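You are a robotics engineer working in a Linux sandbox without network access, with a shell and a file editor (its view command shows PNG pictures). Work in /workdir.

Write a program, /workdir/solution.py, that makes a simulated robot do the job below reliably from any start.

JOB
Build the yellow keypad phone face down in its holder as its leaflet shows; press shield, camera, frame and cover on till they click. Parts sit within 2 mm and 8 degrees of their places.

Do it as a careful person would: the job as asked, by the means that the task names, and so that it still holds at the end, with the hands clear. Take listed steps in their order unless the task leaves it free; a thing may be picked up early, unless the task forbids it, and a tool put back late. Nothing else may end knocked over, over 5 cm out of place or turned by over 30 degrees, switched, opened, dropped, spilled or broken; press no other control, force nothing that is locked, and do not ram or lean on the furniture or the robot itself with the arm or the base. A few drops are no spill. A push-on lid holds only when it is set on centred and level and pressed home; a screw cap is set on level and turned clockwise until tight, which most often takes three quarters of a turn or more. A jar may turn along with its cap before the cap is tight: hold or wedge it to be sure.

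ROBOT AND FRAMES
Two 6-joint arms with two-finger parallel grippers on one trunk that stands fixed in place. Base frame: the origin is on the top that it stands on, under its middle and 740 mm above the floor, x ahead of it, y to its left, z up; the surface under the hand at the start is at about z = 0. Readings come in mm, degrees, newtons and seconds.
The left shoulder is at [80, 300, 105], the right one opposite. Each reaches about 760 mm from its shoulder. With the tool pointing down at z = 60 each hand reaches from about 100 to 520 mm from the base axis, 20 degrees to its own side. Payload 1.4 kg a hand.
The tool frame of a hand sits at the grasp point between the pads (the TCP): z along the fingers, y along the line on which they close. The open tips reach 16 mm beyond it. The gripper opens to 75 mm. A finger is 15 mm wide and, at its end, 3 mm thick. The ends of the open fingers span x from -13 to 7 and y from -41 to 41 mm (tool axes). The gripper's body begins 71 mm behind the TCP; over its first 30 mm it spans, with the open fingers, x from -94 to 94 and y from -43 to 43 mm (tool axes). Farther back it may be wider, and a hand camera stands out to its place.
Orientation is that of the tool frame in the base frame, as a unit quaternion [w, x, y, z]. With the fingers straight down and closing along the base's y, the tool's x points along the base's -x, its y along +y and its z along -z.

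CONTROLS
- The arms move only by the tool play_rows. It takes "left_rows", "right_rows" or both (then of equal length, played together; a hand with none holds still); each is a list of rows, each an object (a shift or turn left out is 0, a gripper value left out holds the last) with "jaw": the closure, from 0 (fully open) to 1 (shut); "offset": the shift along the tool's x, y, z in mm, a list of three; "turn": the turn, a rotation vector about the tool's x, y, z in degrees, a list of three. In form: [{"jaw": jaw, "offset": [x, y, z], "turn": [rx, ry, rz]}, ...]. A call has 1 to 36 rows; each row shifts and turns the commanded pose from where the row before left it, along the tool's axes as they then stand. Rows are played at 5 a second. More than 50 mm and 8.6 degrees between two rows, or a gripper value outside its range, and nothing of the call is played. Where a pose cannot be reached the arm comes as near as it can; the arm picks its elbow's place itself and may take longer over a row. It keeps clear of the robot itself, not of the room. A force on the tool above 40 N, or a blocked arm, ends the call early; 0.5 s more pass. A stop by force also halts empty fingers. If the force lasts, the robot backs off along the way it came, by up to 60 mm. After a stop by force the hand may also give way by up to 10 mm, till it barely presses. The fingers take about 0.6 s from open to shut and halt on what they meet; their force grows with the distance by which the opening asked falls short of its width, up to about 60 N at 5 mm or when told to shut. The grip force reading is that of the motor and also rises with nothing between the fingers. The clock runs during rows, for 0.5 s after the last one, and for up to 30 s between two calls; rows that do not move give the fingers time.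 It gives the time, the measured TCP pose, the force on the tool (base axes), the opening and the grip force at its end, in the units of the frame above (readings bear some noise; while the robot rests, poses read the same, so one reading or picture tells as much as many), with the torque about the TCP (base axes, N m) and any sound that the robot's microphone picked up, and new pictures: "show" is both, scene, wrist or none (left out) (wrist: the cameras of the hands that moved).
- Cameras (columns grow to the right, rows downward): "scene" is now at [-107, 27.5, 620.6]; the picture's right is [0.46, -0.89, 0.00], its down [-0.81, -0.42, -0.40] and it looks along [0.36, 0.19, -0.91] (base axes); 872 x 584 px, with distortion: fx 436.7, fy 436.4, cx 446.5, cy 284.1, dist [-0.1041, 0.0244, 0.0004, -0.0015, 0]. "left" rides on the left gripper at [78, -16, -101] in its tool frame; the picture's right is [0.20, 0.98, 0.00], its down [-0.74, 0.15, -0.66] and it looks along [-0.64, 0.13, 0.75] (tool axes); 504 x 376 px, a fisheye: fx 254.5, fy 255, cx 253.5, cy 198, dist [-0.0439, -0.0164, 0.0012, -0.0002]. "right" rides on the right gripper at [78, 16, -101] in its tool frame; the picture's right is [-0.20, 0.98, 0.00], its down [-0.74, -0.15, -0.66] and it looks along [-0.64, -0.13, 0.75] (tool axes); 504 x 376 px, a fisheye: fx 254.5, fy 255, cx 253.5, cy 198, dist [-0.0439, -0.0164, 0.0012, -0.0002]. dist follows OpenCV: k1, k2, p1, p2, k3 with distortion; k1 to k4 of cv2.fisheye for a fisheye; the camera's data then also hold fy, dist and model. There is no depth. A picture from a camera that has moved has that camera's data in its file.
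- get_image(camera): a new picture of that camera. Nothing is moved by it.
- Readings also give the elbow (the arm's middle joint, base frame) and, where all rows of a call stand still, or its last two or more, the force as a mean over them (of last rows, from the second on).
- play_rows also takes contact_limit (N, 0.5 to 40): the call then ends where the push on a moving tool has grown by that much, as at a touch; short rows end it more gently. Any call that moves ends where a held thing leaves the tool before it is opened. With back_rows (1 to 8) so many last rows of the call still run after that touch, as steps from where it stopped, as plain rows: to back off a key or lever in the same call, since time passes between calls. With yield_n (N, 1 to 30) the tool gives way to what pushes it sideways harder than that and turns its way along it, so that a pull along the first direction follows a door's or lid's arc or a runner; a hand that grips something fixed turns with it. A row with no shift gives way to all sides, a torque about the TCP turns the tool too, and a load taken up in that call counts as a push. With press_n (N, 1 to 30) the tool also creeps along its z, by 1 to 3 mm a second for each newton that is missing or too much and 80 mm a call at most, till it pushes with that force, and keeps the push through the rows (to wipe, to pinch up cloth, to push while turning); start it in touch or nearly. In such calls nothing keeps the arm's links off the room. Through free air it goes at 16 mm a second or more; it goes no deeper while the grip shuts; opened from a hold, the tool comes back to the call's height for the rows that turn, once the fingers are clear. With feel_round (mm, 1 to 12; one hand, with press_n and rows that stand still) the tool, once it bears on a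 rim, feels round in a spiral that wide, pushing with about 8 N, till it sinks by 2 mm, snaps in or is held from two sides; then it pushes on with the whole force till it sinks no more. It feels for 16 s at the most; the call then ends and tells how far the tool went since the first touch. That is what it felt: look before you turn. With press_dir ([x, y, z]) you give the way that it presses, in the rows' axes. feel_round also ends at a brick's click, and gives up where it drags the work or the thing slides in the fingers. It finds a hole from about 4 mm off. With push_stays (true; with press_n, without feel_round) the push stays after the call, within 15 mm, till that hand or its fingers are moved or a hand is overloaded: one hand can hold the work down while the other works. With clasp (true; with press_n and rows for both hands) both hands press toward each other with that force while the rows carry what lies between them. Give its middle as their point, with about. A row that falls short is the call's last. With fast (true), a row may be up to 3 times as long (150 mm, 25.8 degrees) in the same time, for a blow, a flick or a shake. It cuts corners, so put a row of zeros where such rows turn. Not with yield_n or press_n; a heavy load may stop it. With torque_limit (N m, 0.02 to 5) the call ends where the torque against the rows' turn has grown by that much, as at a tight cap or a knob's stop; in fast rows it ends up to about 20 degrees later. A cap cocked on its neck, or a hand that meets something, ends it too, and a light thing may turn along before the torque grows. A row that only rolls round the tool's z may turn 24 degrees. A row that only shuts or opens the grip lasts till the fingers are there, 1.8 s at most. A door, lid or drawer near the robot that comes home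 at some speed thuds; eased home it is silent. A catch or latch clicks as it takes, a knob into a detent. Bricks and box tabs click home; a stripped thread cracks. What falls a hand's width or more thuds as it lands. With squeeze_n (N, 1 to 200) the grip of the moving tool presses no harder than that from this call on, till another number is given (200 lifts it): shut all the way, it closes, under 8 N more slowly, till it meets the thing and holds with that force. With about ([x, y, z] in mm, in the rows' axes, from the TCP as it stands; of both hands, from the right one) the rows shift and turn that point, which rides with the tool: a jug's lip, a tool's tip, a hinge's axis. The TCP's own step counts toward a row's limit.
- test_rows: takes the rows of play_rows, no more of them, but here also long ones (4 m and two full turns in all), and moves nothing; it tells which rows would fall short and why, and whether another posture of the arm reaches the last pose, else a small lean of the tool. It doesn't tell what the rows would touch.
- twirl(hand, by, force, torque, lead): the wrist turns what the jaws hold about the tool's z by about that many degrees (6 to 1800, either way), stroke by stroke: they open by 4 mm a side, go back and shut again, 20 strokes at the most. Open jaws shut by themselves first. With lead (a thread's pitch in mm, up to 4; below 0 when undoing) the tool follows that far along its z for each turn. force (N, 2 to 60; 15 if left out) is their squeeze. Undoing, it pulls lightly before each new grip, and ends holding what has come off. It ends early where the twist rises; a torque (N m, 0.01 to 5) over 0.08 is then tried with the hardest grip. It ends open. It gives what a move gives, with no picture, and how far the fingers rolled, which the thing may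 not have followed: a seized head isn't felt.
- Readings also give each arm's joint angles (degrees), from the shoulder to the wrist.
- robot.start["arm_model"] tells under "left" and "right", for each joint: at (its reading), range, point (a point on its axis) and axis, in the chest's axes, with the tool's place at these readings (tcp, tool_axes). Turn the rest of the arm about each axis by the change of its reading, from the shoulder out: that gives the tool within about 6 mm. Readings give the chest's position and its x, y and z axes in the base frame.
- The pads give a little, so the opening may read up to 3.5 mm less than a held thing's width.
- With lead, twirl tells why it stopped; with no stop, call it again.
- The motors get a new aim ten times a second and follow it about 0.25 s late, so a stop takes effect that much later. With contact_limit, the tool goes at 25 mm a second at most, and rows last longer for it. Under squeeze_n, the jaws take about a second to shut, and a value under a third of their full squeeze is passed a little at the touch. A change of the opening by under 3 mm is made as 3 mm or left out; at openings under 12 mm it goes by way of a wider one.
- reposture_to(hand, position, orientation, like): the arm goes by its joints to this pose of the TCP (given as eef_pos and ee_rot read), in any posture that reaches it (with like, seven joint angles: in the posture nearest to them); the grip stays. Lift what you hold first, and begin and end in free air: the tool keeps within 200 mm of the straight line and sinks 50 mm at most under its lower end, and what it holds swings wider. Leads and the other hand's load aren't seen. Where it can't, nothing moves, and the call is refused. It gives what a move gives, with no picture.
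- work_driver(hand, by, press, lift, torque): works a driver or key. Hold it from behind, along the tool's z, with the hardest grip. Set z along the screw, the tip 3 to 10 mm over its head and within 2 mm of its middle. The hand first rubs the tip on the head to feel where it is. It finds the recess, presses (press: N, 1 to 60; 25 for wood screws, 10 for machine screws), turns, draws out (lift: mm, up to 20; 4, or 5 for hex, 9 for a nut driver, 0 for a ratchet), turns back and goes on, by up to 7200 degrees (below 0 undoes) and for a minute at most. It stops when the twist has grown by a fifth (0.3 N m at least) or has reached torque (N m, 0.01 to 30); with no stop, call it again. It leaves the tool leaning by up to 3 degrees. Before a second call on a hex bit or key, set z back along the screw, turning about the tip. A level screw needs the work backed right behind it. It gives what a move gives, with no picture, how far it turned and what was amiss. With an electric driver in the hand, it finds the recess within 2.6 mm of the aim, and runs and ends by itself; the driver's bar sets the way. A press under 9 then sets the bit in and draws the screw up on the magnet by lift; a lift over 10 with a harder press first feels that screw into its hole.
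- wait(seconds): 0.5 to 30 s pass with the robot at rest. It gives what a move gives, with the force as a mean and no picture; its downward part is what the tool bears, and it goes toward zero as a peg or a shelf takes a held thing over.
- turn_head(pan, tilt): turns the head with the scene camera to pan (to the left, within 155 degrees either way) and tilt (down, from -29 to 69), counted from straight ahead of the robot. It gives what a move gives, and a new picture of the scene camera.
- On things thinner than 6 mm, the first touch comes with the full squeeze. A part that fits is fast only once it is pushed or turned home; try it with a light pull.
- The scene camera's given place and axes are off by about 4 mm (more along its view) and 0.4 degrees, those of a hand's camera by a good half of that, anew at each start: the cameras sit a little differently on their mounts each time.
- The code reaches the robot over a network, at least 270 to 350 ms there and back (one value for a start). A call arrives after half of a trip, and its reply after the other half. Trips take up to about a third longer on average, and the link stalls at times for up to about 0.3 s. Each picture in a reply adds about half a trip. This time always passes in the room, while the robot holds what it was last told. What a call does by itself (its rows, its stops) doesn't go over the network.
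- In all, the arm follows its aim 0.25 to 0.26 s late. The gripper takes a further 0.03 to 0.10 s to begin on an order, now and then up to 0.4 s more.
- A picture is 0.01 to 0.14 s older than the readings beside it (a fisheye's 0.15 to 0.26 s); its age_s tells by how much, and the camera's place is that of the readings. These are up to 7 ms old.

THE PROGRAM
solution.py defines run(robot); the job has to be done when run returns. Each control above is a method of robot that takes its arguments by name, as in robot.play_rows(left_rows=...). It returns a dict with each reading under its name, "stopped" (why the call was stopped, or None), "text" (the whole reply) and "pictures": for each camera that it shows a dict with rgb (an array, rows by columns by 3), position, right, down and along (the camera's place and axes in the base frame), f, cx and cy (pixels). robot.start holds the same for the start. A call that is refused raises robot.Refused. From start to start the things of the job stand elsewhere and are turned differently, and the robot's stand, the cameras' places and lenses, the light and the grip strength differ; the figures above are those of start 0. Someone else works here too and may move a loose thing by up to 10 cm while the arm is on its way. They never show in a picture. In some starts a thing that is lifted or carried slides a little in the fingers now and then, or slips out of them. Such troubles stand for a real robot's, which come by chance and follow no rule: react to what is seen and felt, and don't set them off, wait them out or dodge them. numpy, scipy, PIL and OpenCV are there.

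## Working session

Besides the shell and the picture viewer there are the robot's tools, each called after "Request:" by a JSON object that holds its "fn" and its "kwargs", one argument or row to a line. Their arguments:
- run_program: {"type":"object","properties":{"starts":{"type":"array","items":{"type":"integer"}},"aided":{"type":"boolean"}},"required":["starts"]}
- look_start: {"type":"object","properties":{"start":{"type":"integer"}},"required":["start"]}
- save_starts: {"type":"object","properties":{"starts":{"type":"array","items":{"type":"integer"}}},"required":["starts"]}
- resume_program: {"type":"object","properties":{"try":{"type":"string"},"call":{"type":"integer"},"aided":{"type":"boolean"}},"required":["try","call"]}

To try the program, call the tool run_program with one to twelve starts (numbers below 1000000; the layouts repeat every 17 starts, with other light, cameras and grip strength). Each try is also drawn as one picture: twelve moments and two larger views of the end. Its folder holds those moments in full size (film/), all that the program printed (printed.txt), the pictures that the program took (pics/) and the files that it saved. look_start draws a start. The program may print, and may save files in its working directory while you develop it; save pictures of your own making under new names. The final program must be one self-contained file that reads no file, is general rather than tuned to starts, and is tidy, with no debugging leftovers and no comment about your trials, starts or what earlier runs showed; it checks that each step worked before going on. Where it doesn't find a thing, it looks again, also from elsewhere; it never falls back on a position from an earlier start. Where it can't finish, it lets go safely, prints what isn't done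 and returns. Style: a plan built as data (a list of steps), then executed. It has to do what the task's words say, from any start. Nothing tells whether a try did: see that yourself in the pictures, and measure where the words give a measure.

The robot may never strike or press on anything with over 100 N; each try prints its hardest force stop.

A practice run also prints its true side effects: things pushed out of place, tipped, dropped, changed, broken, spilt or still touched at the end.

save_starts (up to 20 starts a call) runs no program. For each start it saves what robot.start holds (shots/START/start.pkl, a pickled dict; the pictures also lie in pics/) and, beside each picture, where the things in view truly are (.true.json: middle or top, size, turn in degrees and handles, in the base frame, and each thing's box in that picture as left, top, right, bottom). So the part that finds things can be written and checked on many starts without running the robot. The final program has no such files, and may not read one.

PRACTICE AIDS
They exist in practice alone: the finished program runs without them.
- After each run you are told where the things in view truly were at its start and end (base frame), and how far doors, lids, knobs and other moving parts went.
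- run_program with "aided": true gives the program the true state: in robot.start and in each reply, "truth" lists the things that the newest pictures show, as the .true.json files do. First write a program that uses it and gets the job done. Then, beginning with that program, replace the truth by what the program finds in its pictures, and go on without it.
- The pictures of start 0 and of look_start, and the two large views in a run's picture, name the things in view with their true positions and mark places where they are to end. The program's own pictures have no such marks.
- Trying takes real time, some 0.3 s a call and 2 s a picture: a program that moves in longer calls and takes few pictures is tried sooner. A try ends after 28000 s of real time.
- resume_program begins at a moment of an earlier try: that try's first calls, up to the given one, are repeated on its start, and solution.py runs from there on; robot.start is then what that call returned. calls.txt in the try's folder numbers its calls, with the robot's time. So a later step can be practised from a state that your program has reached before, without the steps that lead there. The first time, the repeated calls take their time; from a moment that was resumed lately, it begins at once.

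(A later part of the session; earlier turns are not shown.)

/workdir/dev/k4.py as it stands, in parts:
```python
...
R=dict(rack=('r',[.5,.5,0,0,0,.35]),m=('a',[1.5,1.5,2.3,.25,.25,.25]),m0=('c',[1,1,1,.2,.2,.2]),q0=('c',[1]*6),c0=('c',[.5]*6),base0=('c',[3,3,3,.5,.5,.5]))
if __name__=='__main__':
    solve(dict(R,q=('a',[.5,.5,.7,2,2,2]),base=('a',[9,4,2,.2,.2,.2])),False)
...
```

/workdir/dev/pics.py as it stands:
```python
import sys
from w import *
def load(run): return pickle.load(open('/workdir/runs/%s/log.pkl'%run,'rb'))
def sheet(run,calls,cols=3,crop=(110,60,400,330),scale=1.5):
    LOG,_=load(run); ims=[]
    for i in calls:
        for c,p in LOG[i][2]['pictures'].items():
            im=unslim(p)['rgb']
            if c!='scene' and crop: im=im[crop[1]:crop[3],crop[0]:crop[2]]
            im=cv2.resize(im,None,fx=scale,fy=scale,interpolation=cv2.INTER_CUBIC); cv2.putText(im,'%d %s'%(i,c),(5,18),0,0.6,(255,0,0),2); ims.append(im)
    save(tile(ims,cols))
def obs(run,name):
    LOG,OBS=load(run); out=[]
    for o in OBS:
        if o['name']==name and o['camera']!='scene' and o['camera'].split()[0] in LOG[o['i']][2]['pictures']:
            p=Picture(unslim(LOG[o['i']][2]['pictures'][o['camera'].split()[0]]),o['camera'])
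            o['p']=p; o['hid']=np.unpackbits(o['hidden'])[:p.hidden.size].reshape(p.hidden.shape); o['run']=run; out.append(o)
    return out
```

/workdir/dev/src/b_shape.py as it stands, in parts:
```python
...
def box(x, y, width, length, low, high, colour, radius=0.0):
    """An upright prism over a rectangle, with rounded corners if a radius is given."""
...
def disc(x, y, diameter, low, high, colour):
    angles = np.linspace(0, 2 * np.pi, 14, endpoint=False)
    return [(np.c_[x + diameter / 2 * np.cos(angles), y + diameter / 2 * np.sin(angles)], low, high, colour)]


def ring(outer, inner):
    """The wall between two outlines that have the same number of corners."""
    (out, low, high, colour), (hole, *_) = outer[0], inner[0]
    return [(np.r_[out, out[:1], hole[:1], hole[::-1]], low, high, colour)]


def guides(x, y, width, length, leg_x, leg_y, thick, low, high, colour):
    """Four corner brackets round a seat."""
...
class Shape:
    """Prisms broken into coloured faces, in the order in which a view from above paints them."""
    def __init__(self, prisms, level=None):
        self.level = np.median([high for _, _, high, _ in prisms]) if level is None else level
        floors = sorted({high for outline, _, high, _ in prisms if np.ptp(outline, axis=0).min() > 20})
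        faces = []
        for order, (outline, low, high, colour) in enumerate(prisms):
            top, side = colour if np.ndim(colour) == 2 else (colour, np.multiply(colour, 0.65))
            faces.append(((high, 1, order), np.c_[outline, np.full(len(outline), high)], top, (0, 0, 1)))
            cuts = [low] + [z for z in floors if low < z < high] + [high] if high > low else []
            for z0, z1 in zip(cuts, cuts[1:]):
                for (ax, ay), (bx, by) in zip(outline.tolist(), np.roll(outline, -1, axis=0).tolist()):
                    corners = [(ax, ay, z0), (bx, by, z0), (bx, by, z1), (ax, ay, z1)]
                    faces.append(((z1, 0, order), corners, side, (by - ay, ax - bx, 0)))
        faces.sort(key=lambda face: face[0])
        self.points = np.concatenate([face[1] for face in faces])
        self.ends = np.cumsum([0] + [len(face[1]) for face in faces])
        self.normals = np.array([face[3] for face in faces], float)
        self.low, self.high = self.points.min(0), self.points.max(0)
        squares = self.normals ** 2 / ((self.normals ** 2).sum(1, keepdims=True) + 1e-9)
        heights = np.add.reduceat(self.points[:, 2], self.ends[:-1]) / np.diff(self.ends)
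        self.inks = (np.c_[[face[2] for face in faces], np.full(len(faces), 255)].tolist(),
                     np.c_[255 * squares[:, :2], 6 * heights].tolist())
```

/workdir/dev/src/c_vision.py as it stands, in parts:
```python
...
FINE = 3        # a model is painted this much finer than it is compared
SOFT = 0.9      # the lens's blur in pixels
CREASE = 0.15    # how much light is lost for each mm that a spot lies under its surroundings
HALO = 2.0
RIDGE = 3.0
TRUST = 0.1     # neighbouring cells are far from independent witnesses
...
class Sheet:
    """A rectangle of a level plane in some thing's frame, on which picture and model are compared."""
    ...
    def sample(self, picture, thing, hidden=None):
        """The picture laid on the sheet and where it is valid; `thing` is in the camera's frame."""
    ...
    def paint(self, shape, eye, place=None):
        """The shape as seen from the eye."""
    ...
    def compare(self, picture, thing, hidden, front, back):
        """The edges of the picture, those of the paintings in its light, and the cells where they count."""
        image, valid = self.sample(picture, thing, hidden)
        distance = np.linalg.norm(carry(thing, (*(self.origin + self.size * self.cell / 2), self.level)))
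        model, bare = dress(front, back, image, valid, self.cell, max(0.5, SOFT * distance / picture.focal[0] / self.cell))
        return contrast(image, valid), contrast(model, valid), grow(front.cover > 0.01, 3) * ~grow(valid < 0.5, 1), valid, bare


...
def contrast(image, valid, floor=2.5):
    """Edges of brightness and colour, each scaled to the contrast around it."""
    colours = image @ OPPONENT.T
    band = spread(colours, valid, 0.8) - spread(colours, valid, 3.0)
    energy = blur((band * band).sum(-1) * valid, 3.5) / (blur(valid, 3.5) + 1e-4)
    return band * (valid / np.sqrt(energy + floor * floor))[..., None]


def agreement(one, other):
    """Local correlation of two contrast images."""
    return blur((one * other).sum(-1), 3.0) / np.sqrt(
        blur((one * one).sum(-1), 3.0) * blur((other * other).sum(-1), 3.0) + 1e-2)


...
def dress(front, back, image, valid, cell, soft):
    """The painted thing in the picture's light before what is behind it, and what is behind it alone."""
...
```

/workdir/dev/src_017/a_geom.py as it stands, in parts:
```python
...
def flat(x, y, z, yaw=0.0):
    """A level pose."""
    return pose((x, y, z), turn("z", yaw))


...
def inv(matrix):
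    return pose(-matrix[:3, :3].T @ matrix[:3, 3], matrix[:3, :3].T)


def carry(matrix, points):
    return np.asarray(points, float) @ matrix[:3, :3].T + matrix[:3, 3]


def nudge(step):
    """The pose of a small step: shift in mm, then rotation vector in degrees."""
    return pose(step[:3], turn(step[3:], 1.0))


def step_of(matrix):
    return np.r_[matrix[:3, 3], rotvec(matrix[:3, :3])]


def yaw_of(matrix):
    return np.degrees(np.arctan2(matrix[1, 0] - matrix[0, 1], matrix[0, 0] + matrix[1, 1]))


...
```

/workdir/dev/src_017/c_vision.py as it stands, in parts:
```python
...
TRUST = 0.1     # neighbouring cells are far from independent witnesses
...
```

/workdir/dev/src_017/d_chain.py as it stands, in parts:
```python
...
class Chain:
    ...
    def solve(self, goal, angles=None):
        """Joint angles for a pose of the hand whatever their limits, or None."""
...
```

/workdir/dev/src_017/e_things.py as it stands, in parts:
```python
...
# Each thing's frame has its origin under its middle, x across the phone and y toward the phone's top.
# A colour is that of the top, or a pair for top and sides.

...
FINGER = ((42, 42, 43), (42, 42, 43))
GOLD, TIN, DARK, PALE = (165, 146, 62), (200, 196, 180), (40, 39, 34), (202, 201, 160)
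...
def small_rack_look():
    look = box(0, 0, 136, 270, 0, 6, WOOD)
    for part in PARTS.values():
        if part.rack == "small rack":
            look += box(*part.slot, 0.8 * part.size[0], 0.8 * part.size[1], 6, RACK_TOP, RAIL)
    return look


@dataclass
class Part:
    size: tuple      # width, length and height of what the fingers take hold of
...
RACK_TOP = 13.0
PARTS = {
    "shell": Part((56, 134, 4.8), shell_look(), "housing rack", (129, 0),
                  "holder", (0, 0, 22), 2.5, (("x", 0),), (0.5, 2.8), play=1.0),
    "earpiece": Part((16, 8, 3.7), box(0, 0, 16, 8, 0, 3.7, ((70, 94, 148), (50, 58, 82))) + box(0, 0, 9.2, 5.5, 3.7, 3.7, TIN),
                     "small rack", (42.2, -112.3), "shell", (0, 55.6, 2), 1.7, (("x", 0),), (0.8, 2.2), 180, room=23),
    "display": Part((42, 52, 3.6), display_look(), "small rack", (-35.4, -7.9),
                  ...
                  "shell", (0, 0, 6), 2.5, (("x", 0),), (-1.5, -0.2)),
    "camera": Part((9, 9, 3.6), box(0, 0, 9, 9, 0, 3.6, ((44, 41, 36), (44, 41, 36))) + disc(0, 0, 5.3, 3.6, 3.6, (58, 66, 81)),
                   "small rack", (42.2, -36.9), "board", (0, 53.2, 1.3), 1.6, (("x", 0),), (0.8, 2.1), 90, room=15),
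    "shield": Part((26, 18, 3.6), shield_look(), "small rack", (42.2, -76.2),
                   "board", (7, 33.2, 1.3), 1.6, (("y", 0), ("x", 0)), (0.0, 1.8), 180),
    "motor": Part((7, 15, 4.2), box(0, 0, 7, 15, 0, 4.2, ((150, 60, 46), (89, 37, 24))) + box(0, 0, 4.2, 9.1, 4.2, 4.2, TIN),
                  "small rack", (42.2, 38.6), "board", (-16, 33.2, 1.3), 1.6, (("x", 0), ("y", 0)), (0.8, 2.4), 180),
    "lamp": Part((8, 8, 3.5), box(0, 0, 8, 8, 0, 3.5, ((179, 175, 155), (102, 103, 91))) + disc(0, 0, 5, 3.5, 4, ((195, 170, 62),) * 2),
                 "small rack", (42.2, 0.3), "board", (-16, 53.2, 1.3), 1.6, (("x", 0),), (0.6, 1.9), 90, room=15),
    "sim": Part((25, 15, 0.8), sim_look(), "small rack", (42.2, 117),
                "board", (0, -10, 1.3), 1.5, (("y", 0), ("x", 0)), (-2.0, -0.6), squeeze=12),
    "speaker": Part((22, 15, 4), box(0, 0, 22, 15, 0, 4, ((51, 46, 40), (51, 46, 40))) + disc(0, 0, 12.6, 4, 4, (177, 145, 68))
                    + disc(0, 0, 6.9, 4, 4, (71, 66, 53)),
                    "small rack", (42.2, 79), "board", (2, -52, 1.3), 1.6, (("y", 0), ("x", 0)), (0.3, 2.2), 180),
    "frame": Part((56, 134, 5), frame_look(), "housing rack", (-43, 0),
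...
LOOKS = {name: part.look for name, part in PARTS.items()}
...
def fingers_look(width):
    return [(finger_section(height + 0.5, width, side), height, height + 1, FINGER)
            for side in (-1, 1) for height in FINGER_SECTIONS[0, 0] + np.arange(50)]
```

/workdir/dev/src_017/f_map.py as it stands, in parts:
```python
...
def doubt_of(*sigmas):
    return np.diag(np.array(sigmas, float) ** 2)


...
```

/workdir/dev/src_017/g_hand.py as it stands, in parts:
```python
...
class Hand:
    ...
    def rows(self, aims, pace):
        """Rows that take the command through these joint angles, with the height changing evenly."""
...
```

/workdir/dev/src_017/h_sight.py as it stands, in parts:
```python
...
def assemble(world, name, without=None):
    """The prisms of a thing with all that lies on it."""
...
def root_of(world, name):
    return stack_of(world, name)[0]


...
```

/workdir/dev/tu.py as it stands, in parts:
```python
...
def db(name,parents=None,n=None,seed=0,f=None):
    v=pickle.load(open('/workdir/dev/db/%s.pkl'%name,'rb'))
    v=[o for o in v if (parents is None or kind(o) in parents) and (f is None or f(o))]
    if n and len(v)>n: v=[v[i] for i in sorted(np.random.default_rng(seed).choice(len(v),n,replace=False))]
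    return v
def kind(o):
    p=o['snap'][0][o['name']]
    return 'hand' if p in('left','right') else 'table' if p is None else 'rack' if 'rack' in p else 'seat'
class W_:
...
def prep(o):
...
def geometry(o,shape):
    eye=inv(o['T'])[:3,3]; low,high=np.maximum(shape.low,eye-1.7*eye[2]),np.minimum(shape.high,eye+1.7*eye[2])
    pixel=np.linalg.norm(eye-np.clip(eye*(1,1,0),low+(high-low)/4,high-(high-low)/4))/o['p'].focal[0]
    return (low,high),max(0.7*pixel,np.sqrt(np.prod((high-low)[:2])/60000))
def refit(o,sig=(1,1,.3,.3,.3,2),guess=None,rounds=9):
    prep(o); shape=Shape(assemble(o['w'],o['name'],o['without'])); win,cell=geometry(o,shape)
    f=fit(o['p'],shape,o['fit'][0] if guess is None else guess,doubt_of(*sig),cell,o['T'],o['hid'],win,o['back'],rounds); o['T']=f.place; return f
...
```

```bash
cd /workdir/dev; python - <<'E'
from tu import *
LOG,_=load('017_start3')
for i in list(range(316,329)):
    l=LOG[i]; T={t['name']:(t['centre'],t['foot_top_z'],t['yaw'],t['tilt']) for t in l[2].get('truth') or []}
    print(i,l[0],len(l[1].get('left_rows',[])),l[2].get('left_eef_pos'),l[2].get('left_contact_force'),[T.get(n) for n in('inner frame','circuit board','sim card')])
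E
awk '/===== frame/,/RESULT frame/' ../runs/017_start3/lines.txt | grep -v "rack" | cut -c1-150 | tail -32 | head -24; awk '/===== sim/,/RESULT speaker/' ../runs/017_start3/lines.txt | grep  "down" | cut -c1-150
```

```text
316 play_rows 2 [361.2, 155.5, 29.7] [0.1, 0.1, -0.8] [([365.0, 154.0, 18.0], [13.0, 23.0], -88.0, 0), ([345.0, -131.0, 29.0], [28.0, 31.0], -90.0, 0), ([335.0, -131.0, 29.0], [29.0, 30.0], -90.0, 0)]
317 play_rows 6 [361.2, 155.4, 53.0] [-0.7, 0.4, -1.0] [([364.0, 154.0, 41.0], [36.0, 46.0], -88.0, 0), ([345.0, -131.0, 29.0], [28.0, 31.0], -90.0, 0), ([335.0, -131.0, 29.0], [29.0, 30.0], -90.0, 0)]
318 play_rows 14 [341.7, -128.8, 66.6] [-0.3, 1.0, 0.0] [([343.0, -133.0, 51.0], [45.0, 58.0], -90.0, 2), ([345.0, -131.0, 29.0], [28.0, 31.0], -90.0, 0), ([335.0, -131.0, 29.0], [29.0, 30.0], -90.0, 0)]
319 play_rows 4 [343.2, -127.1, 57.2] [-2.1, 2.3, -0.7] [([344.0, -131.0, 42.0], [37.0, 47.0], -89.0, 1), ([345.0, -131.0, 29.0], [28.0, 31.0], -90.0, 0), ([335.0, -131.0, 29.0], [29.0, 30.0], -90.0, 0)]
320 play_rows 4 [343.7, -126.7, 54.5] [-3.4, 5.2, -1.0] [([345.0, -131.0, 39.0], [34.0, 45.0], -90.0, 1), ([344.0, -130.0, 29.0], [28.0, 31.0], -90.0, 0), ([334.0, -130.0, 29.0], [29.0, 30.0], -90.0, 0)]
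321 play_rows 4 [344.8, -127.5, 49.7] [3.1, -5.1, 1.2] [([346.0, -132.0, 34.0], [28.0, 39.0], -90.0, 1), ([344.0, -130.0, 29.0], [28.0, 31.0], -90.0, 0), ([334.0, -130.0, 29.0], [29.0, 30.0], -90.0, 0)]
322 play_rows 4 [343.4, -125.6, 47.8] [0.7, -0.2, 1.3] [([345.0, -130.0, 32.0], [26.0, 38.0], -90.0, 1), ([344.0, -130.0, 29.0], [28.0, 31.0], -90.0, 0), ([334.0, -134.0, 30.0], [29.0, 32.0], -85.0, 4)]
323 play_rows 4 [342.9, -125.7, 48.7] [-2.6, 4.2, -1.5] [([344.0, -130.0, 33.0], [27.0, 39.0], -90.0, 1), ([344.0, -130.0, 29.0], [28.0, 31.0], -90.0, 0), ([334.0, -133.0, 30.0], [29.0, 32.0], -85.0, 4)]
324 play_rows 4 [343.2, -125.7, 47.6] [0.5, -1.6, 1.4] [([345.0, -130.0, 32.0], [26.0, 38.0], -90.0, 1), ([344.0, -130.0, 29.0], [28.0, 31.0], -90.0, 0), ([334.0, -133.0, 30.0], [29.0, 32.0], -85.0, 4)]
325 play_rows 8 [343.1, -125.8, 47.0] [1.8, -2.0, 5.1] [([345.0, -130.0, 32.0], [26.0, 38.0], -90.0, 1), ([344.0, -129.0, 29.0], [28.0, 31.0], -90.0, 0), ([334.0, -133.0, 30.0], [29.0, 32.0], -85.0, 4)]
326 play_rows 2 [343.1, -125.8, 47.4] [1.7, -2.8, 3.3] [([345.0, -130.0, 32.0], [26.0, 38.0], -90.0, 1), ([344.0, -129.0, 29.0], [28.0, 31.0], -90.0, 0), ([334.0, -133.0, 30.0], [29.0, 32.0], -85.0, 4)]
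327 play_rows 2 [342.6, -125.1, 45.8] [-0.7, -1.1, 0.2] [([344.0, -130.0, 32.0], [27.0, 37.0], -90.0, 0), ([344.0, -129.0, 29.0], [28.0, 31.0], -90.0, 0), ([334.0, -133.0, 30.0], [29.0, 32.0], -85.0, 4)]
328 play_rows 7 [342.2, -124.2, 56.6] [-2.3, 2.9, -1.0] [([345.0, -129.0, 32.0], [27.0, 37.0], -90.0, 0), ([344.0, -129.0, 29.0], [28.0, 31.0], -90.0, 0), ([334.0, -133.0, 30.0], [29.0, 32.0], -85.0, 4)]
[319]    see shell m 0.36 v 0.12 s 0.61 [-0.01  0.1  -0.31 -0.01  0.    0.03]
[319]    see frame m 0.75 v 0.94 s 0.79 [-0.   -0.12  0.06 -0.01 -0.1   0.02]
[319]   in hand [-0.29 -0.   -1.08  0.28  0.34  0.09] 55.40
[320]    see holder m 0.83 v 0.33 s 2.24 [-0.89  0.27  0.04 -0.08 -0.12 -0.04]
[320]    see shell m 0.48 v 0.06 s 1.39 [ 0.01  0.28  0.04 -0.06  0.06 -0.08]
[320]    see frame m 0.83 v 0.93 s 2.01 [ 0.09 -0.27  0.22  0.03 -0.1  -0.01]
[321]    see holder m 0.84 v 0.37 s 3.79 [ 1.08  0.22  1.61 -0.01 -0.38 -0.29]
[321]    see shell m 0.49 v 0.05 s 1.95 [-0.1   0.33  0.24 -0.1   0.02 -0.07]
[322]    see holder m 0.83 v 0.33 s 1.99 [-0.54  0.13  0.15 -0.03 -0.25 -0.08]
[322]    see shell m 0.70 v 0.05 s 2.13 [-0.08  0.34  0.31 -0.12  0.04 -0.06]
[323]    see holder m 0.86 v 0.41 s 1.63 [ 0.12  0.   -0.19  0.12 -0.25 -0.14]
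[323]    see shell m 0.82 v 0.03 s 1.17 [ 0.03  0.2   0.14 -0.07  0.04 -0.01]
[324]    see holder m 0.87 v 0.38 s 2.13 [ 0.33 -0.29  0.03  0.12 -0.26 -0.21]
[324]    see shell m 0.78 v 0.03 s 1.12 [ 0.06  0.2   0.12 -0.07  0.04 -0.01]
[325]    see holder m 0.86 v 0.38 s 2.01 [-0.44  0.07  0.14  0.03 -0.27 -0.11]
[325]    see shell m 0.82 v 0.03 s 1.57 [ 0.04  0.28  0.19 -0.09  0.05 -0.02]
[325]   lined [-0.07  0.2   0.92 -0.11  0.4   0.12] 4
[326]    see holder m 0.85 v 0.39 s 1.84 [ 0.03 -0.16 -0.24  0.13 -0.23 -0.16]
[326]    see shell m 0.83 v 0.03 s 1.20 [ 0.06  0.21  0.13 -0.07  0.04 -0.01]
[326]    see frame m 0.85 v 0.93 s 1.92 [-0.05 -0.07  0.09 -0.26 -0.03 -0.03]
[326]   down  [-0.1   0.3   0.55 -0.19  0.47  0.16] [-0.1  0.3] [1.8, -2.0, 5.1] [] [[345.0, -130.0, 32.0], [26.0, 38.0], -90.0, 1]
[328]   open 60.50 []
[330]    see holder m 0.87 v 0.44 s 2.52 [ 0.41  1.23 -0.31 -0.09 -0.06  0.1 ]
[330]    see shell m 0.85 v 0.02 s 0.64 [ 0.12  0.25  0.02 -0.02  0.02  0.01]
[276]   down  [-0.54  0.22  2.05  0.26 -0.14 -0.17] [-0.91  0.31] [-2.0, -0.7, 2.6] [] [[335.0, -130.0, 32.0], [31.0, 33.0], -90.0, 3]
[278]   down  [-0.29 -0.01  2.16  0.05  0.02 -0.24] [-0.73  0.1 ] [-1.3, -0.2, 2.4] [] [[334.0, -131.0, 32.0], [31.0, 33.0], -90.0, 3]
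[281]   down  [-0.21  0.7   2.16  0.1  -0.06  0.12] [-0.66  0.81] [-2.0, -1.5, 1.4] [] [[335.0, -131.0, 32.0], [31.0, 33.0], -90.0, 3]
[284]   down  [-0.05 -0.61  2.21 -0.06 -0.01 -0.36] [-0.53 -0.5 ] [-1.8, -1.1, 1.4] [] [[334.0, -131.0, 32.0], [31.0, 32.0], -90.0, 3]
[303]   down  [-0.38  0.3  -0.1  -0.04 -0.35 -0.06] [-0.31  0.29] [-2.0, -1.6, 1.9] [] [[293.0, -133.0, 31.0], [29.0, 34.0], -90.0, 2]
```

```bash
cd /workdir/dev; python - <<'E'
p='src/b_shape.py'; s=open(p).read()
s=s.replace('''            top, side = colour if np.ndim(colour) == 2 else (colour, np.multiply(colour, 0.65))
''','''            top, side = colour[:3], np.multiply(colour[:3], colour[3] if len(colour) > 3 else 0.8)
''')
open(p,'w').write(s)
p='src/e_things.py'; s=open(p).read()
a=s.index("# A colour is that"); b=s.index("@dataclass\nclass Part")
s=s[:a]+'''# A colour is red, green and blue of the top and, if given, how bright the sides are beside it.


def shell_look():
    base, yellow, floor, ridge = (195, 152, 39, 0.8), (208, 165, 43, 0.8), 2.0, 3.7
    inner = box(0, 0, 53.0, 131.0, 0, floor, base, 6.4)
    look = ring(inner, box(0, -32.0, 40.4, 42.0, 0, floor, base, 1 / 100))
    look += ring(box(0, 0, 56, 134, 0, 4.8, yellow, 7.9), inner) + box(0, -63.5, 18.0, 1.1, floor, 6.2, yellow)
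    look += box(0, 21.5, 35.4, 44.4, floor, floor, (45, 44, 35)) + box(0, 55.6, 10.0, 1.2, floor, floor, (131, 89, 8))
    for side in (-1, 1):
        for y in (57.2, -60.2):
            look += disc(18.0 * side, y, 4.6, floor, 5.9, yellow)
            if side * y > 0:
                look += disc(18.0 * side, y, 2.0, 6, 9, (197, 172, 104))
        for y in (36.4, -42.0):
            look += box(25.5 * side, y, 1.1, 11.0, floor, 6.2, yellow)
    for y, width, length, leg in ((55.6, 16, 8, 3.0), (21.5, 42, 52, 7.0), (-32.0, 45, 47, 7.0)):
        look += guides(0, y, width + 1.4, length + 1.4, leg, leg, 1.1, floor, ridge, yellow)
    return look


def board_look():
    gold, black, top, leg = (165, 146, 62), (19, 30, 21), 1.3, 2.6
    look = box(0, 0, 48, 125, 0, top, (55, 108, 66, 0.4)) + box(7.0, 33.2, 12.0, 10.0, top, 2.1, (42, 48, 39))
    for x, y, width, length in ((-16.0, 53.2, 8, 8), (0, 53.2, 9, 9), (-16.0, 33.2, 7, 15), (2.0, -52.0, 22, 15), (7.0, 33.2, 26, 18)):
        look += guides(x, y, width + 1.0, length + 1.0, leg, leg, 1.2, top, 2.9, black) + box(x, y, 4.4, 4.4, top, top, gold)
    look += guides(0, -10.0, 26.0, 16.0, 4.5, 4.5, 1.3, top, 2.8, (131, 153, 121))
    for x in (-7.0, 0):
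        for row in (-1, 0, 1):
            look += box(x, -10.0 + 3.0 * row, 2.6, 1.6, top, top, gold)
    for x, y in ((18.0, 57.2), (-18.0, -60.2)):
        look += disc(x, y, 4.8, top, top, gold) + disc(x, y, 2.8, top, top, (90, 94, 65))
    return look


def frame_look():
    grey, deck, rim, top = (72, 74, 72, 0.8), (62, 64, 60, 0.8), 5.0, 8.9
    look = ring(box(0, 0, 56, 134, 0, rim, grey, 7.9), box(0, -8.6, 50.4, 59.9, 0, rim, grey, 1 / 100))
    look += box(0, 16.9, 50, 8.8, 4, 4.9, deck) + box(0, -35.1, 50, 7.0, 4, 4.9, deck)
    for edge, way in ((21.3, 1), (-38.6, -1)):
        (outline, *rest), = box(0, 0, 51.8, 129.8, rim, top, grey, 5.8)
        cut = outline[:, 1] * way < 0
        outline[cut] = np.c_[np.sign(outline[cut, 0]) * outline[:, 0].max(), np.full(cut.sum(), edge)]
        look.append((outline, *rest))
    look += guides(0, -8.9, 39.4, 57.4, 8.0, 8.0, 1.1, 5, 8.2, deck)
    for column in (-1, 0, 1):
        look += box(9.7 + 3.5 * column, 20.5, 1.8, 1.2, 5.9, 8.4, (165, 146, 62))
    for column in range(-2, 3):
        look += box(2.0 + 4.0 * column, -52.0, 1.2, 12.0, top, top, (52, 54, 52))
    return look + disc(-16.0, 53.7, 6.0, top, top, (202, 201, 160)) + disc(0, 53.7, 8.0, top, top, (55, 55, 52))


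def cover_look():
    top = 7.0
    look = box(0, 0, 56, 134, 0, top, (203, 160, 41, 0.8), 7.9)
    for column in range(-2, 3):
        look += box(2.0 + 4.0 * column, -52.0, 1.2, 10.0, top, top, (106, 81, 30))
    return look + disc(-16.0, 53.7, 6.0, top, top, (202, 201, 160)) + disc(0, 53.7, 8.0, top, top, (40, 39, 34))


def keypad_look():
    rubber, dark, top = (211, 208, 198, 0.7), (40, 39, 34), 5.3
    look = box(0, 0, 45, 47, 0, top, rubber) + disc(0, 15.9, 11.7, top, top, dark) + disc(0, 15.9, 6.2, top, top, rubber)
    for column, row in itertools.product((-1, 0, 1), range(4)):
        look += disc(12.6 * column, 5.9 - 7.5 * row, 4.1, top, top, dark)
    return look


def display_look():
    top = 3.6
    return (box(0, 0, 42, 52, 2.7, top, (159, 157, 152, 1.1))
            + box(0, -17.4, 22.2, 17.2, top, top, (200, 109, 36)) + box(0, -12.0, 16.0, 2.8, top, top, (150, 108, 36)))


def shield_look():
    top = 3.9
    look = box(0, 0, 26, 18, 2.9, top, (162, 162, 158, 1.1))
    for column, row in itertools.product(range(-2, 3), range(-1, 2)):
        look += disc(4.1 * column, 4.1 * row, 1.2, top, top, (19, 16, 8))
    return look


def battery_look():
    print_, top = (150, 180, 145), 5.2
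    look = box(0, 0, 38, 56, 0, top, (60, 128, 76, 0.7)) + box(0, 25.6, 38, 4.7, top, top, (49, 49, 38))
    for column in (-1, 0, 1):
        look += box(9.6 + 3.5 * column, 25.6, 2.0, 3.0, top, top, (165, 146, 62))
    return look + box(0, 2.7, 18.0, 2.5, top, top, print_) + box(0, -2.3, 28.0, 2.5, top, top, print_)


def sim_look():
    outline, top = np.array([(25, 15), (-25, 15), (-25, -15), (19.6, -15), (25, -9.6)]) / 2, 0.8
    return [(outline, 0, top, (200, 196, 180, 0.8))] + box(-7.7, 0, 7.0, 12.5, top, top, (111, 62, 125))


def earpiece_look():
    top = 3.7
    return box(0, 0, 16, 8, 0, top, (70, 94, 148, 0.9)) + box(0, 0, 9.2, 5.5, top, top + 0.3, (200, 196, 180))


def camera_look():
    top = 3.6
    return box(0, 0, 9, 9, 0, top, (44, 41, 36, 0.9)) + disc(0, 0, 5.3, top, top + 0.3, (50, 58, 88))


def motor_look():
    top = 4.3
    return box(0, 0, 7, 15, 0, top, (150, 60, 46, 1.0)) + box(0, 0, 4.2, 9.1, top, top + 0.3, (200, 196, 180))


def lamp_look():
    top = 3.5
    return box(0, 0, 8, 8, 0, top, (179, 175, 155, 1.0)) + disc(0, 0, 5.0, top, top + 0.5, (195, 170, 62, 1))


def speaker_look():
    top, ring_top = 4.3, 4.7
    return (box(0, 0, 22, 15, 0, top, (51, 46, 40, 0.9)) + disc(0, 0, 12.6, top, ring_top, (177, 145, 68))
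            + disc(0, 0, 6.9, ring_top, ring_top, (71, 66, 53)))


def holder_look():
    steel, bright = (184, 186, 186, 0.45), (191, 189, 187, 0.55)
    look = box(0, 0, 68.0, 146.0, 0, 22, steel) + box(0, 71.4, 17.5, 4.5, 22, 22, (150, 56, 48))
    look += guides(0, 0, 58.1, 135.7, 20.7, 20.1, 3.0, 22, 25.8, bright)
    for side in (-1, 1):
        look += box(0, 85.8 * side, 23.0, 21.0, 0, 2.0, steel) + disc(0, 85.8 * side, 7.4, 2, 3.5, bright)
    return look


def housing_rack_look():
    look = box(0, 0, 340, 160, 0, 6, (172, 153, 120, 0.6))
    for side in (-1, 1):
        look += box(0, 44.2 * side, 330.0, 6.5, 6, 13, (185, 166, 131, 0.6))
    return look


def small_rack_look():
    look = box(0, 0, 136, 270, 0, 6, (172, 153, 120, 0.6))
    for part in PARTS.values():
        if part.rack == "small rack":
            look += box(*part.slot, part.size[0] * 4 / 5, part.size[1] * 4 / 5, 6, RACK_TOP, (185, 166, 131, 0.6))
    return look


'''+s[b:]
import re
s=s.replace('box(0, 0, 16, 8, 0, 3.7, ((70, 94, 148), (50, 58, 82))) + box(0, 0, 9.2, 5.5, 3.7, 3.7, TIN),\n                     "small','earpiece_look(), "small')
s=s.replace('box(0, 0, 9, 9, 0, 3.6, ((44, 41, 36), (44, 41, 36))) + disc(0, 0, 5.3, 3.6, 3.6, (58, 66, 81)),\n                   "small','camera_look(), "small')
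s=s.replace('box(0, 0, 7, 15, 0, 4.2, ((150, 60, 46), (89, 37, 24))) + box(0, 0, 4.2, 9.1, 4.2, 4.2, TIN),\n                  "small','motor_look(), "small')
s=s.replace('box(0, 0, 8, 8, 0, 3.5, ((179, 175, 155), (102, 103, 91))) + disc(0, 0, 5, 3.5, 4, ((195, 170, 62),) * 2),\n                 "small','lamp_look(), "small')
s=s.replace('box(0, 0, 22, 15, 0, 4, ((51, 46, 40), (51, 46, 40))) + disc(0, 0, 12.6, 4, 4, (177, 145, 68))\n                    + disc(0, 0, 6.9, 4, 4, (71, 66, 53)),\n                    "small','speaker_look(), "small')
s=s.replace("height + 1, FINGER)","height + 1, (42, 42, 43, 1))")
open(p,'w').write(s)
E
cat > tune.py <<'E'
# python tune.py name [n] [iters] : tunes the float literals and colours of <name>_look in place
import os; os.environ['OMP_NUM_THREADS']=os.environ['OPENBLAS_NUM_THREADS']='1'
from tu import *
import tu, w, ast, fcntl
cv2.setNumThreads(1)
SRC='/workdir/dev/src/e_things.py'
def params(name):
    src=open(SRC).read(); fn=[n for n in ast.parse(src).body if isinstance(n,ast.FunctionDef) and n.name==name.replace(' ','_')+'_look'][0]
    P=[]; col=set()
    for n in ast.walk(fn):
        if isinstance(n,ast.Tuple) and len(n.elts) in(3,4) and all(isinstance(e,ast.Constant) for e in n.elts) and all(isinstance(e.value,int) and e.value>=8 for e in n.elts[:3]) and max(e.value for e in n.elts[:3])>28:
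            P.append(dict(nodes=n.elts[:3],step=None,kind='col',sig=0.3)); col|={id(e) for e in n.elts}
            if len(n.elts)==4 and isinstance(n.elts[3].value,float): P.append(dict(nodes=[n.elts[3]],kind='side',sig=0.3))
    for n in ast.walk(fn):
        if isinstance(n,ast.Constant) and isinstance(n.value,float) and id(n) not in col: P.append(dict(nodes=[n],kind='geo',sig=0.6))
    for p in P: p['v0']=[n.value for n in p['nodes']]
    return fn,P
def values(p,d): return [min(255,v*np.exp(d)) for v in p['v0']] if p['kind']!='geo' else [max(0.0,p['v0'][0]+d)]
def build(fn,P,x):
    for p,d in zip(P,x):
        for n,v in zip(p['nodes'],values(p,d)): n.value=float(v)
    g=dict(vars(w)); exec(compile(ast.Module([fn],[]),'t','exec'),g); return g[fn.name]()
def sheet_of(o,shape):
    (low,high),cell=geometry(o,shape); margin=10*cell+0.8*max(shape.high[2]-shape.level,min(shape.level-shape.low[2],8))
    return Sheet(low-margin,high+margin,shape.level,cell)
def tune(name,n=40,iters=3,kinds=None,write=True):
    fn,P=params(name); x=np.zeros(len(P)); V=[]
    ks=kinds or ['rack','table','seat','hand']
    for k in ks: V+=db(name,[k],n//2 if k!='hand' else n//4,f=lambda o:o['fit'][2]>0.55 and int(o['run'][:3])>=14 and not(k=='table' and name not in('display','shield','lamp','holder','housing rack','small rack')) and o['run'] not in('017_start12','017_start7'))
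    big=max(np.ptp(Shape(LOOKS[name]).points,axis=0))>100; sig=(1,1,.6,.3,.3,2) if big else (1,1,.3,.3,.3,2)
    for it in range(iters+1):
        LOOKS[name]=build(fn,P,x); F=[refit(o,sig,rounds=6) for o in V]
        print(name,it,'match',{k:round(np.mean([f.match for f,o in zip(F,V) if kind(o)==k]),3) for k in ks if any(kind(o)==k for o in V)},len(V),flush=True)
        if it==iters: break
        steps=[0.25 if p['kind']=='geo' else 0.1 for p in P]
        looks=[[build(fn,P,x+s*st*np.eye(len(P))[k]) for s in(1,-1)] for k,st in enumerate(steps)]
        A=np.diag([1/p['sig']**2 for p in P]); b=-A@x; base=LOOKS[name]
        for o,f in zip(V,F):
            if f.match<0.5: continue
            LOOKS[name]=base; rest=assemble(o['w'],name,o['without'])[len(base):]; shape=Shape(base+rest); sh=sheet_of(o,shape); T=o['T']; eye=inv(T)[:3,3]
            back=o['back'] and sh.paint(o['back'][0],eye,inv(T)@o['back'][1])
            seen,drawn,use,valid,_=sh.compare(o['p'],T,o['hid'],sh.paint(shape,eye),back); image,_=sh.sample(o['p'],T,o['hid'])
            soft=max(.5,SOFT*np.linalg.norm(carry(T,(*(sh.origin+sh.size*sh.cell/2),sh.level)))/o['p'].focal[0]/sh.cell)
            wt=np.sqrt(use*(0.1+np.clip(agreement(seen,drawn),0,1)**2)); m=wt>0; wt=wt[m][:,None]
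            def dr(s,place=None): return (contrast(dress(sh.paint(s,eye,place),back,image,valid,sh.cell,soft)[0],valid)[m]*wt).ravel()
            J=[(dr(Shape(l[0]+rest))-dr(Shape(l[1]+rest)))/(2*st) for l,st in zip(looks,steps)]
            r=max(np.abs(shape.high[:2])); ps=[.25,.25,.4]+[np.degrees(.3/r)]*3
            Jp=[(dr(shape,nudge(np.eye(6)[k]*ps[k]))-dr(shape,nudge(-np.eye(6)[k]*ps[k])))/(2*ps[k]) for k in range(6)]
            J=np.array(J+Jp,float); e=((seen-drawn)[m]*wt).ravel(); H=J@J.T*TRUST; g=J@e*TRUST; k=len(P)
            Hp=np.linalg.inv(H[k:,k:]+np.linalg.inv(doubt_of(*sig))); gp=g[k:]-np.linalg.inv(doubt_of(*sig))@step_of(inv(o['fit'][0])@T)
            A+=H[:k,:k]-H[:k,k:]@Hp@H[k:,:k]; b+=g[:k]-H[:k,k:]@Hp@gp
        x+=np.clip(1.2*np.linalg.solve(A,b),-.5,.5)
    print('  '+' '.join('%s>%s'%(p['v0'] if len(p['v0'])>1 else p['v0'][0],np.round(values(p,d),0 if p['kind']=='col' else 2).tolist() if p['kind']=='col' else round(values(p,d)[0],2)) for p,d in zip(P,x) if abs(d)>(0.15 if p['kind']=='geo' else 0.1)))
    if write:
        with open('/tmp/tune.lock','w') as L:
            fcntl.flock(L,fcntl.LOCK_EX); _,Q=params(name); lines=open(SRC).read().split('\n'); ed=[]
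            for p,q,d in zip(P,Q,x):
                for nd,v in zip(q['nodes'],values(p,d)): ed.append((nd.lineno-1,nd.col_offset,nd.end_col_offset,'%d'%max(8,round(v)) if p['kind']=='col' else str(round(v,2 if p['kind']=='side' or v<1 else 1) if p['kind']=='side' else round(v,1))))
            for l,a,c,t in sorted(ed,reverse=True): lines[l]=lines[l][:a]+t+lines[l][c:]
            open(SRC,'w').write('\n'.join(lines))
if __name__=='__main__':
    for name in sys.argv[3:]: tune(name,int(sys.argv[1]),int(sys.argv[2]))
E
cat > glob_t.py <<'E'
from tu import *
import w
V=[o for n,c in (('shell',8),('board',4),('frame',4),('earpiece',14),('camera',14),('motor',10),('display',6),('keypad',6),('lamp',8),('holder',4)) for o in db(n,None,c,f=lambda o:o['fit'][2]>.55)]
for o in V: refit(o)
def score():
    F=[refit(o,rounds=1) for o in V]; return {n:round(np.mean([f.match for f,o in zip(F,V) if o['name']==n]),3) for n in dict.fromkeys(o['name'] for o in V)}
for k,vals in (('CREASE',[0,.07,.15,.25]),('HALO',[1,4,8]),('SOFT',[.5,.7,1.1]),('RIDGE',[1,10])):
    old=getattr(w,k)
    for v in vals: setattr(w,k,v); s=score(); print(k,v,round(np.mean(list(s.values())),3),' '.join('%s %.2f'%x for x in s.items()))
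    setattr(w,k,old)
E
python glob_t.py
```

```text
CREASE 0 0.837 shell 0.76 board 0.83 frame 0.80 earpiece 0.86 camera 0.83 motor 0.87 display 0.85 keypad 0.91 lamp 0.91 holder 0.75
CREASE 0.07 0.845 shell 0.77 board 0.85 frame 0.80 earpiece 0.88 camera 0.85 motor 0.89 display 0.85 keypad 0.91 lamp 0.91 holder 0.74
CREASE 0.15 0.849 shell 0.78 board 0.87 frame 0.80 earpiece 0.88 camera 0.85 motor 0.89 display 0.85 keypad 0.91 lamp 0.91 holder 0.73
CREASE 0.25 0.847 shell 0.78 board 0.87 frame 0.80 earpiece 0.88 camera 0.86 motor 0.89 display 0.85 keypad 0.91 lamp 0.91 holder 0.72
HALO 1 0.843 shell 0.77 board 0.86 frame 0.80 earpiece 0.87 camera 0.84 motor 0.88 display 0.85 keypad 0.91 lamp 0.91 holder 0.74
HALO 4 0.852 shell 0.78 board 0.88 frame 0.80 earpiece 0.89 camera 0.86 motor 0.90 display 0.85 keypad 0.91 lamp 0.91 holder 0.75
HALO 8 0.852 shell 0.78 board 0.88 frame 0.80 earpiece 0.89 camera 0.85 motor 0.89 display 0.85 keypad 0.91 lamp 0.91 holder 0.75
SOFT 0.5 0.824 shell 0.75 board 0.86 frame 0.78 earpiece 0.86 camera 0.83 motor 0.87 display 0.82 keypad 0.89 lamp 0.88 holder 0.70
SOFT 0.7 0.838 shell 0.77 board 0.86 frame 0.79 earpiece 0.87 camera 0.85 motor 0.88 display 0.84 keypad 0.90 lamp 0.90 holder 0.72
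SOFT 1.1 0.854 shell 0.79 board 0.87 frame 0.81 earpiece 0.89 camera 0.86 motor 0.89 display 0.86 keypad 0.91 lamp 0.92 holder 0.74
RIDGE 1 0.849 shell 0.78 board 0.87 frame 0.80 earpiece 0.88 camera 0.85 motor 0.89 display 0.85 keypad 0.91 lamp 0.92 holder 0.73
RIDGE 10 0.847 shell 0.78 board 0.87 frame 0.80 earpiece 0.88 camera 0.85 motor 0.89 display 0.85 keypad 0.91 lamp 0.91 holder 0.73
```

```bash
cd /workdir/dev; sed -i 's/^CREASE = 0.15/CREASE = 0.18/; s/^HALO = 2.0/HALO = 4.0      # how far those surroundings reach/; s/^SOFT = 0.9/SOFT = 1.1/; s/^RIDGE = 3.0/RIDGE = 3.0     # how firmly the sides keep their usual brightness/' src/c_vision.py
python - <<'E'
p='src/e_things.py'; s=open(p).read()
s=s.replace('''    look = box(0, 0, 68.0, 146.0, 0, 22, steel) + box(0, 71.4''','''    outline = 0, 0, 68.0, 146.0
    look = box(*outline, 0, 22, (61, 79, 99, 1)) + box(*outline, 22, 22, steel) + box(0, 71.4''')
open(p,'w').write(s)
E
(python tune.py 40 3 earpiece camera motor lamp speaker shield sim display keypad battery cover "housing rack" "small rack" > t1.log 2>&1 &) ; (python tune.py 24 3 holder shell board frame > t2.log 2>&1 &) ; sleep 400; cat t1.log t2.log
```

```text
earpiece 0 match {'rack': np.float64(0.946), 'seat': np.float64(0.927), 'hand': np.float64(0.8)} 50
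earpiece 1 match {'rack': np.float64(0.958), 'seat': np.float64(0.933), 'hand': np.float64(0.817)} 50
earpiece 2 match {'rack': np.float64(0.96), 'seat': np.float64(0.934), 'hand': np.float64(0.819)} 50
earpiece 3 match {'rack': np.float64(0.961), 'seat': np.float64(0.933), 'hand': np.float64(0.814)} 50
  [70, 94, 148]>[91.0, 123.0, 193.0] 0.9>0.5 [200, 196, 180]>[255.0, 255.0, 240.0] 3.7>3.06
camera 0 match {'rack': np.float64(0.968), 'seat': np.float64(0.716), 'hand': np.float64(0.719)} 50
camera 1 match {'rack': np.float64(0.969), 'seat': np.float64(0.727), 'hand': np.float64(0.721)} 50
camera 2 match {'rack': np.float64(0.969), 'seat': np.float64(0.734), 'hand': np.float64(0.726)} 50
camera 3 match {'rack': np.float64(0.969), 'seat': np.float64(0.737), 'hand': np.float64(0.727)} 50
  [44, 41, 36]>[60.0, 55.0, 49.0] [50, 58, 88]>[59.0, 68.0, 103.0] 5.3>4.83
motor 0 match {'rack': np.float64(0.927), 'seat': np.float64(0.929), 'hand': np.float64(0.772)} 40
motor 1 match {'rack': np.float64(0.945), 'seat': np.float64(0.94), 'hand': np.float64(0.794)} 40
motor 2 match {'rack': np.float64(0.947), 'seat': np.float64(0.942), 'hand': np.float64(0.797)} 40
motor 3 match {'rack': np.float64(0.948), 'seat': np.float64(0.942), 'hand': np.float64(0.795)} 40
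  [150, 60, 46]>[173.0, 69.0, 53.0] 1.0>0.54 4.3>3.56 4.2>4.0 9.1>8.6 0.3>0.65
lamp 0 match {'table': np.float64(0.879), 'seat': np.float64(0.889), 'hand': np.float64(0.832)} 18
lamp 1 match {'table': np.float64(0.882), 'seat': np.float64(0.893), 'hand': np.float64(0.849)} 18
lamp 2 match {'table': np.float64(0.882), 'seat': np.float64(0.893), 'hand': np.float64(0.849)} 18
lamp 3 match {'table': np.float64(0.882), 'seat': np.float64(0.89), 'hand': np.float64(0.85)} 18
  1.0>0.68 0.5>0.28
speaker 0 match {'rack': np.float64(0.952), 'seat': np.float64(0.918), 'hand': np.float64(0.848)} 39
speaker 1 match {'rack': np.float64(0.961), 'seat': np.float64(0.925), 'hand': np.float64(0.87)} 39
speaker 2 match {'rack': np.float64(0.967), 'seat': np.float64(0.93), 'hand': np.float64(0.886)} 39
speaker 3 match {'rack': np.float64(0.967), 'seat': np.float64(0.93), 'hand': np.float64(0.887)} 39
  [71, 66, 53]>[64.0, 60.0, 48.0] [51, 46, 40]>[42.0, 38.0, 33.0] 0.9>0.66 [177, 145, 68]>[147.0, 121.0, 57.0] 4.3>3.19 4.7>4.2 6.9>7.13 12.6>12.38
shield 0 match {'table': np.float64(0.891), 'seat': np.float64(0.948), 'hand': np.float64(0.863)} 45
shield 1 match {'table': np.float64(0.891), 'seat': np.float64(0.951), 'hand': np.float64(0.868)} 45
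shield 2 match {'table': np.float64(0.895), 'seat': np.float64(0.952), 'hand': np.float64(0.871)} 45
shield 3 match {'table': np.float64(0.895), 'seat': np.float64(0.951), 'hand': np.float64(0.87)} 45
  1.1>1.27 3.9>3.59 1.2>1.03
sim 0 match {'rack': np.float64(0.925), 'seat': np.float64(0.938), 'hand': np.float64(0.859)} 41
sim 1 match {'rack': np.float64(0.931), 'seat': np.float64(0.942), 'hand': np.float64(0.871)} 41
sim 2 match {'rack': np.float64(0.931), 'seat': np.float64(0.942), 'hand': np.float64(0.87)} 41
sim 3 match {'rack': np.float64(0.931), 'seat': np.float64(0.942), 'hand': np.float64(0.871)} 41
  [111, 62, 125]>[99.0, 55.0, 111.0] 7.0>7.22 12.5>12.72 19.6>19.42 9.6>9.44
display 0 match {'table': np.float64(0.84), 'seat': np.float64(0.881), 'hand': np.float64(0.832)} 43
display 1 match {'table': np.float64(0.845), 'seat': np.float64(0.903), 'hand': np.float64(0.859)} 43
display 2 match {'table': np.float64(0.852), 'seat': np.float64(0.905), 'hand': np.float64(0.862)} 43
display 3 match {'table': np.float64(0.86), 'seat': np.float64(0.904), 'hand': np.float64(0.863)} 43
  [159, 157, 152]>[187.0, 185.0, 179.0] 1.1>0.4 2.8>3.26 2.7>1.82 22.2>21.9 12.0>11.17
keypad 0 match {'rack': np.float64(0.93), 'seat': np.float64(0.94), 'hand': np.float64(0.879)} 50
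keypad 1 match {'rack': np.float64(0.93), 'seat': np.float64(0.945), 'hand': np.float64(0.887)} 50
keypad 2 match {'rack': np.float64(0.931), 'seat': np.float64(0.948), 'hand': np.float64(0.896)} 50
keypad 3 match {'rack': np.float64(0.93), 'seat': np.float64(0.948), 'hand': np.float64(0.898)} 50
  [211, 208, 198]>[110.0, 108.0, 103.0] 0.7>0.31 [40, 39, 34]>[19.0, 19.0, 16.0] 5.3>4.81 5.9>5.73
battery 0 match {'rack': np.float64(0.91), 'seat': np.float64(0.841), 'hand': np.float64(0.716)} 42
battery 1 match {'rack': np.float64(0.924), 'seat': np.float64(0.873), 'hand': np.float64(0.777)} 42
battery 2 match {'rack': np.float64(0.926), 'seat': np.float64(0.879), 'hand': np.float64(0.793)} 42
battery 3 match {'rack': np.float64(0.928), 'seat': np.float64(0.882), 'hand': np.float64(0.796)} 42
  [150, 180, 145]>[118.0, 142.0, 114.0] [60, 128, 76]>[41.0, 88.0, 52.0] 0.7>0.46 [49, 49, 38]>[26.0, 26.0, 21.0] 5.2>4.68 25.6>25.78 25.6>26.92 2.0>2.48 3.0>3.38 28.0>29.37 2.7>2.12 18.0>16.5 2.3>1.92
cover 0 match {'rack': np.float64(0.909), 'seat': np.float64(0.91), 'hand': np.float64(0.855)} 43
cover 1 match {'rack': np.float64(0.91), 'seat': np.float64(0.911), 'hand': np.float64(0.857)} 43
holder 0 match {'table': np.float64(0.824)} 12
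holder 1 match {'table': np.float64(0.844)} 12
holder 2 match {'table': np.float64(0.845)} 12
holder 3 match {'table': np.float64(0.848)} 12
  [184, 186, 186]>[244.0, 246.0, 246.0] 0.45>0.26 [191, 189, 187]>[255, 255, 255] 0.55>0.46 [150, 56, 48]>[172.0, 64.0, 55.0] 146.0>146.23 20.1>20.39 71.4>71.18 23.0>23.34 21.0>21.17 2.0>2.63 7.4>8.01 3.5>4.69 85.8>85.36 85.8>86.09
shell 0 match {'rack': np.float64(0.813), 'seat': np.float64(0.844), 'hand': np.float64(0.708)} 30
shell 1 match {'rack': np.float64(0.833), 'seat': np.float64(0.857), 'hand': np.float64(0.747)} 30
shell 2 match {'rack': np.float64(0.84), 'seat': np.float64(0.859), 'hand': np.float64(0.761)} 30
```

```bash
cd /workdir/dev; cat > par.py <<'E'
# parallax check: parts re-fitted with z/tilt tied to their host in the same picture
import os; os.environ['OMP_NUM_THREADS']=os.environ['OPENBLAS_NUM_THREADS']='1'
from tu import *
import collections
cv2.setNumThreads(1)
def index(name): return {(o['run'],o['i']):o for o in db(name)}
def host_obs(o,host):
    w=W_(o['snap']); T=o['fit'][0]@inv(w.places[o['name']]) if host!=root_of(w,o['name']) else o['root']
    h=dict(o,name=host,without=o['name'],fit=(T,None,0,0)); h.pop('p',None); return h
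def run(name,k,n=40,skip=('017_start12','017_start7','016_start13')):
    part=PARTS[name]; rows=[]
    for o in db(name,[k],n,f=lambda o:o['fit'][2]>0.55 and o['fit'][3]>0.7 and int(o['run'][:3])>=14 and o['run'] not in skip):
        host=o['snap'][0][name]; h=host_obs(o,host); fh=refit(h,(1,1,1,.3,.3,.3)); 
        if fh.match<0.55: continue
        seat=flat(*part.slot,RACK_TOP) if k=='rack' else flat(*part.seat,np.round(yaw_of(o['snap'][1][name])/part.same)*part.same)
        prep(o); g=h['T']@seat; o['T']=g; o['back']=(o['back'][0],h['T']@inv(h['fit'][0])@o['back'][1])
        f=refit(o,(1.5,1.5,.01,.01,.01,3),guess=g); d=(inv(h['T'])@f.place)[:3,3]-seat[:3,3]; eye=inv(h['T'])[:3,3]-seat[:3,3]
        if f.match>0.6 and np.abs(d).max()<2.2: rows.append((o['run']+'%d'%(o['i']//14 if k=='seat' else 0),d[:2],-eye[:2]/eye[2],f.match))
    if len(rows)<4: return
    D=np.array([r[1] for r in rows]); S=np.array([r[2] for r in rows]); runs=sorted({r[0] for r in rows}); A=np.zeros((2*len(rows),3+2*len(runs)))
    for i,r in enumerate(rows):
        for c in(0,1): A[2*i+c,0]=S[i,c]; A[2*i+c,1+c]=1; A[2*i+c,3+2*runs.index(r[0])+c]=1
    H=A.T@A/.15**2+np.diag([1e-2]*3+[1/.3**2]*2*len(runs)); x=np.linalg.solve(H,A.T@D.ravel()/.15**2); C=np.linalg.inv(H)
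    print('%-9s %s n=%d dz %.2f+-%.2f dx %.2f dy %.2f+-%.2f | raw mean %s sd %s | resid %.2f slope %s'%(name,k,len(rows),x[0],C[0,0]**.5,x[1],x[2],C[2,2]**.5,D.mean(0),D.std(0),np.std(D.ravel()-A@x),S.mean(0)),flush=True)
if __name__=='__main__':
    for name in sys.argv[2:] or PARTS: run(name,sys.argv[1])
E
sleep 420; tail -n +55 t1.log | sed 's/np.float64//g' | grep -v " [12] match"; tail -n +6 t2.log | sed 's/np.float64//g' | grep -v " [12] match"
```

```text
  [203, 160, 41]>[255.0, 213.0, 55.0] [106, 81, 30]>[24.0, 18.0, 7.0] [40, 39, 34]>[22.0, 22.0, 19.0] [202, 201, 160]>[255, 255, 255] 1.2>0.42 52.0>51.67
housing rack 0 match {'table': (0.785)} 20
housing rack 3 match {'table': (0.79)} 20
  [172, 153, 120]>[211.0, 187.0, 147.0] [185, 166, 131]>[255.0, 229.0, 181.0] 330.0>330.4 6.5>6.1
small rack 0 match {'table': (0.772)} 20
small rack 3 match {'table': (0.775)} 20
  [172, 153, 120]>[154.0, 137.0, 108.0] [185, 166, 131]>[138.0, 124.0, 98.0]
shell 0 match {'rack': (0.813), 'seat': (0.844), 'hand': (0.708)} 30
shell 3 match {'rack': (0.841), 'seat': (0.86), 'hand': (0.762)} 30
  [195, 152, 39]>[138.0, 108.0, 28.0] [208, 165, 43]>[179.0, 142.0, 37.0] [45, 44, 35]>[24.0, 23.0, 19.0] [131, 89, 8]>[100.0, 68.0, 6.0] [197, 172, 104]>[139.0, 121.0, 73.0] 53.0>53.44 131.0>131.54 6.4>6.56 40.4>40.94 42.0>42.77 18.0>17.07 1.1>0.61 6.2>5.36 21.5>21.79 35.4>35.75 44.4>44.61 55.6>55.95 10.0>9.39 1.2>1.74 36.4>36.04 55.6>55.88 3.0>2.53 21.5>21.12 7.0>6.09 7.0>5.98 1.1>0.54 4.8>4.44 7.9>7.67 63.5>64.53 60.2>60.43 4.6>4.38 5.9>5.73 11.0>9.88 1.4>1.59 2.0>2.54
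board 0 match {'rack': (0.878), 'seat': (0.842), 'hand': (0.699)} 30
board 3 match {'rack': (0.888), 'seat': (0.849), 'hand': (0.725)} 30
  [131, 153, 121]>[105.0, 123.0, 97.0] [55, 108, 66]>[34.0, 67.0, 41.0] 0.4>0.91 [42, 48, 39]>[27.0, 31.0, 25.0] [90, 94, 65]>[75.0, 78.0, 54.0] 1.3>1.48 26.0>26.27 16.0>15.73 4.5>4.27 4.5>3.88 1.3>1.48 12.0>11.77 10.0>9.68 2.1>2.5 4.4>4.15 2.6>1.97 1.6>1.43 60.2>60.37 4.8>4.29 2.8>3.15 1.0>0.77
frame 0 match {'rack': (0.909), 'seat': (0.887), 'hand': (0.703)} 30
```

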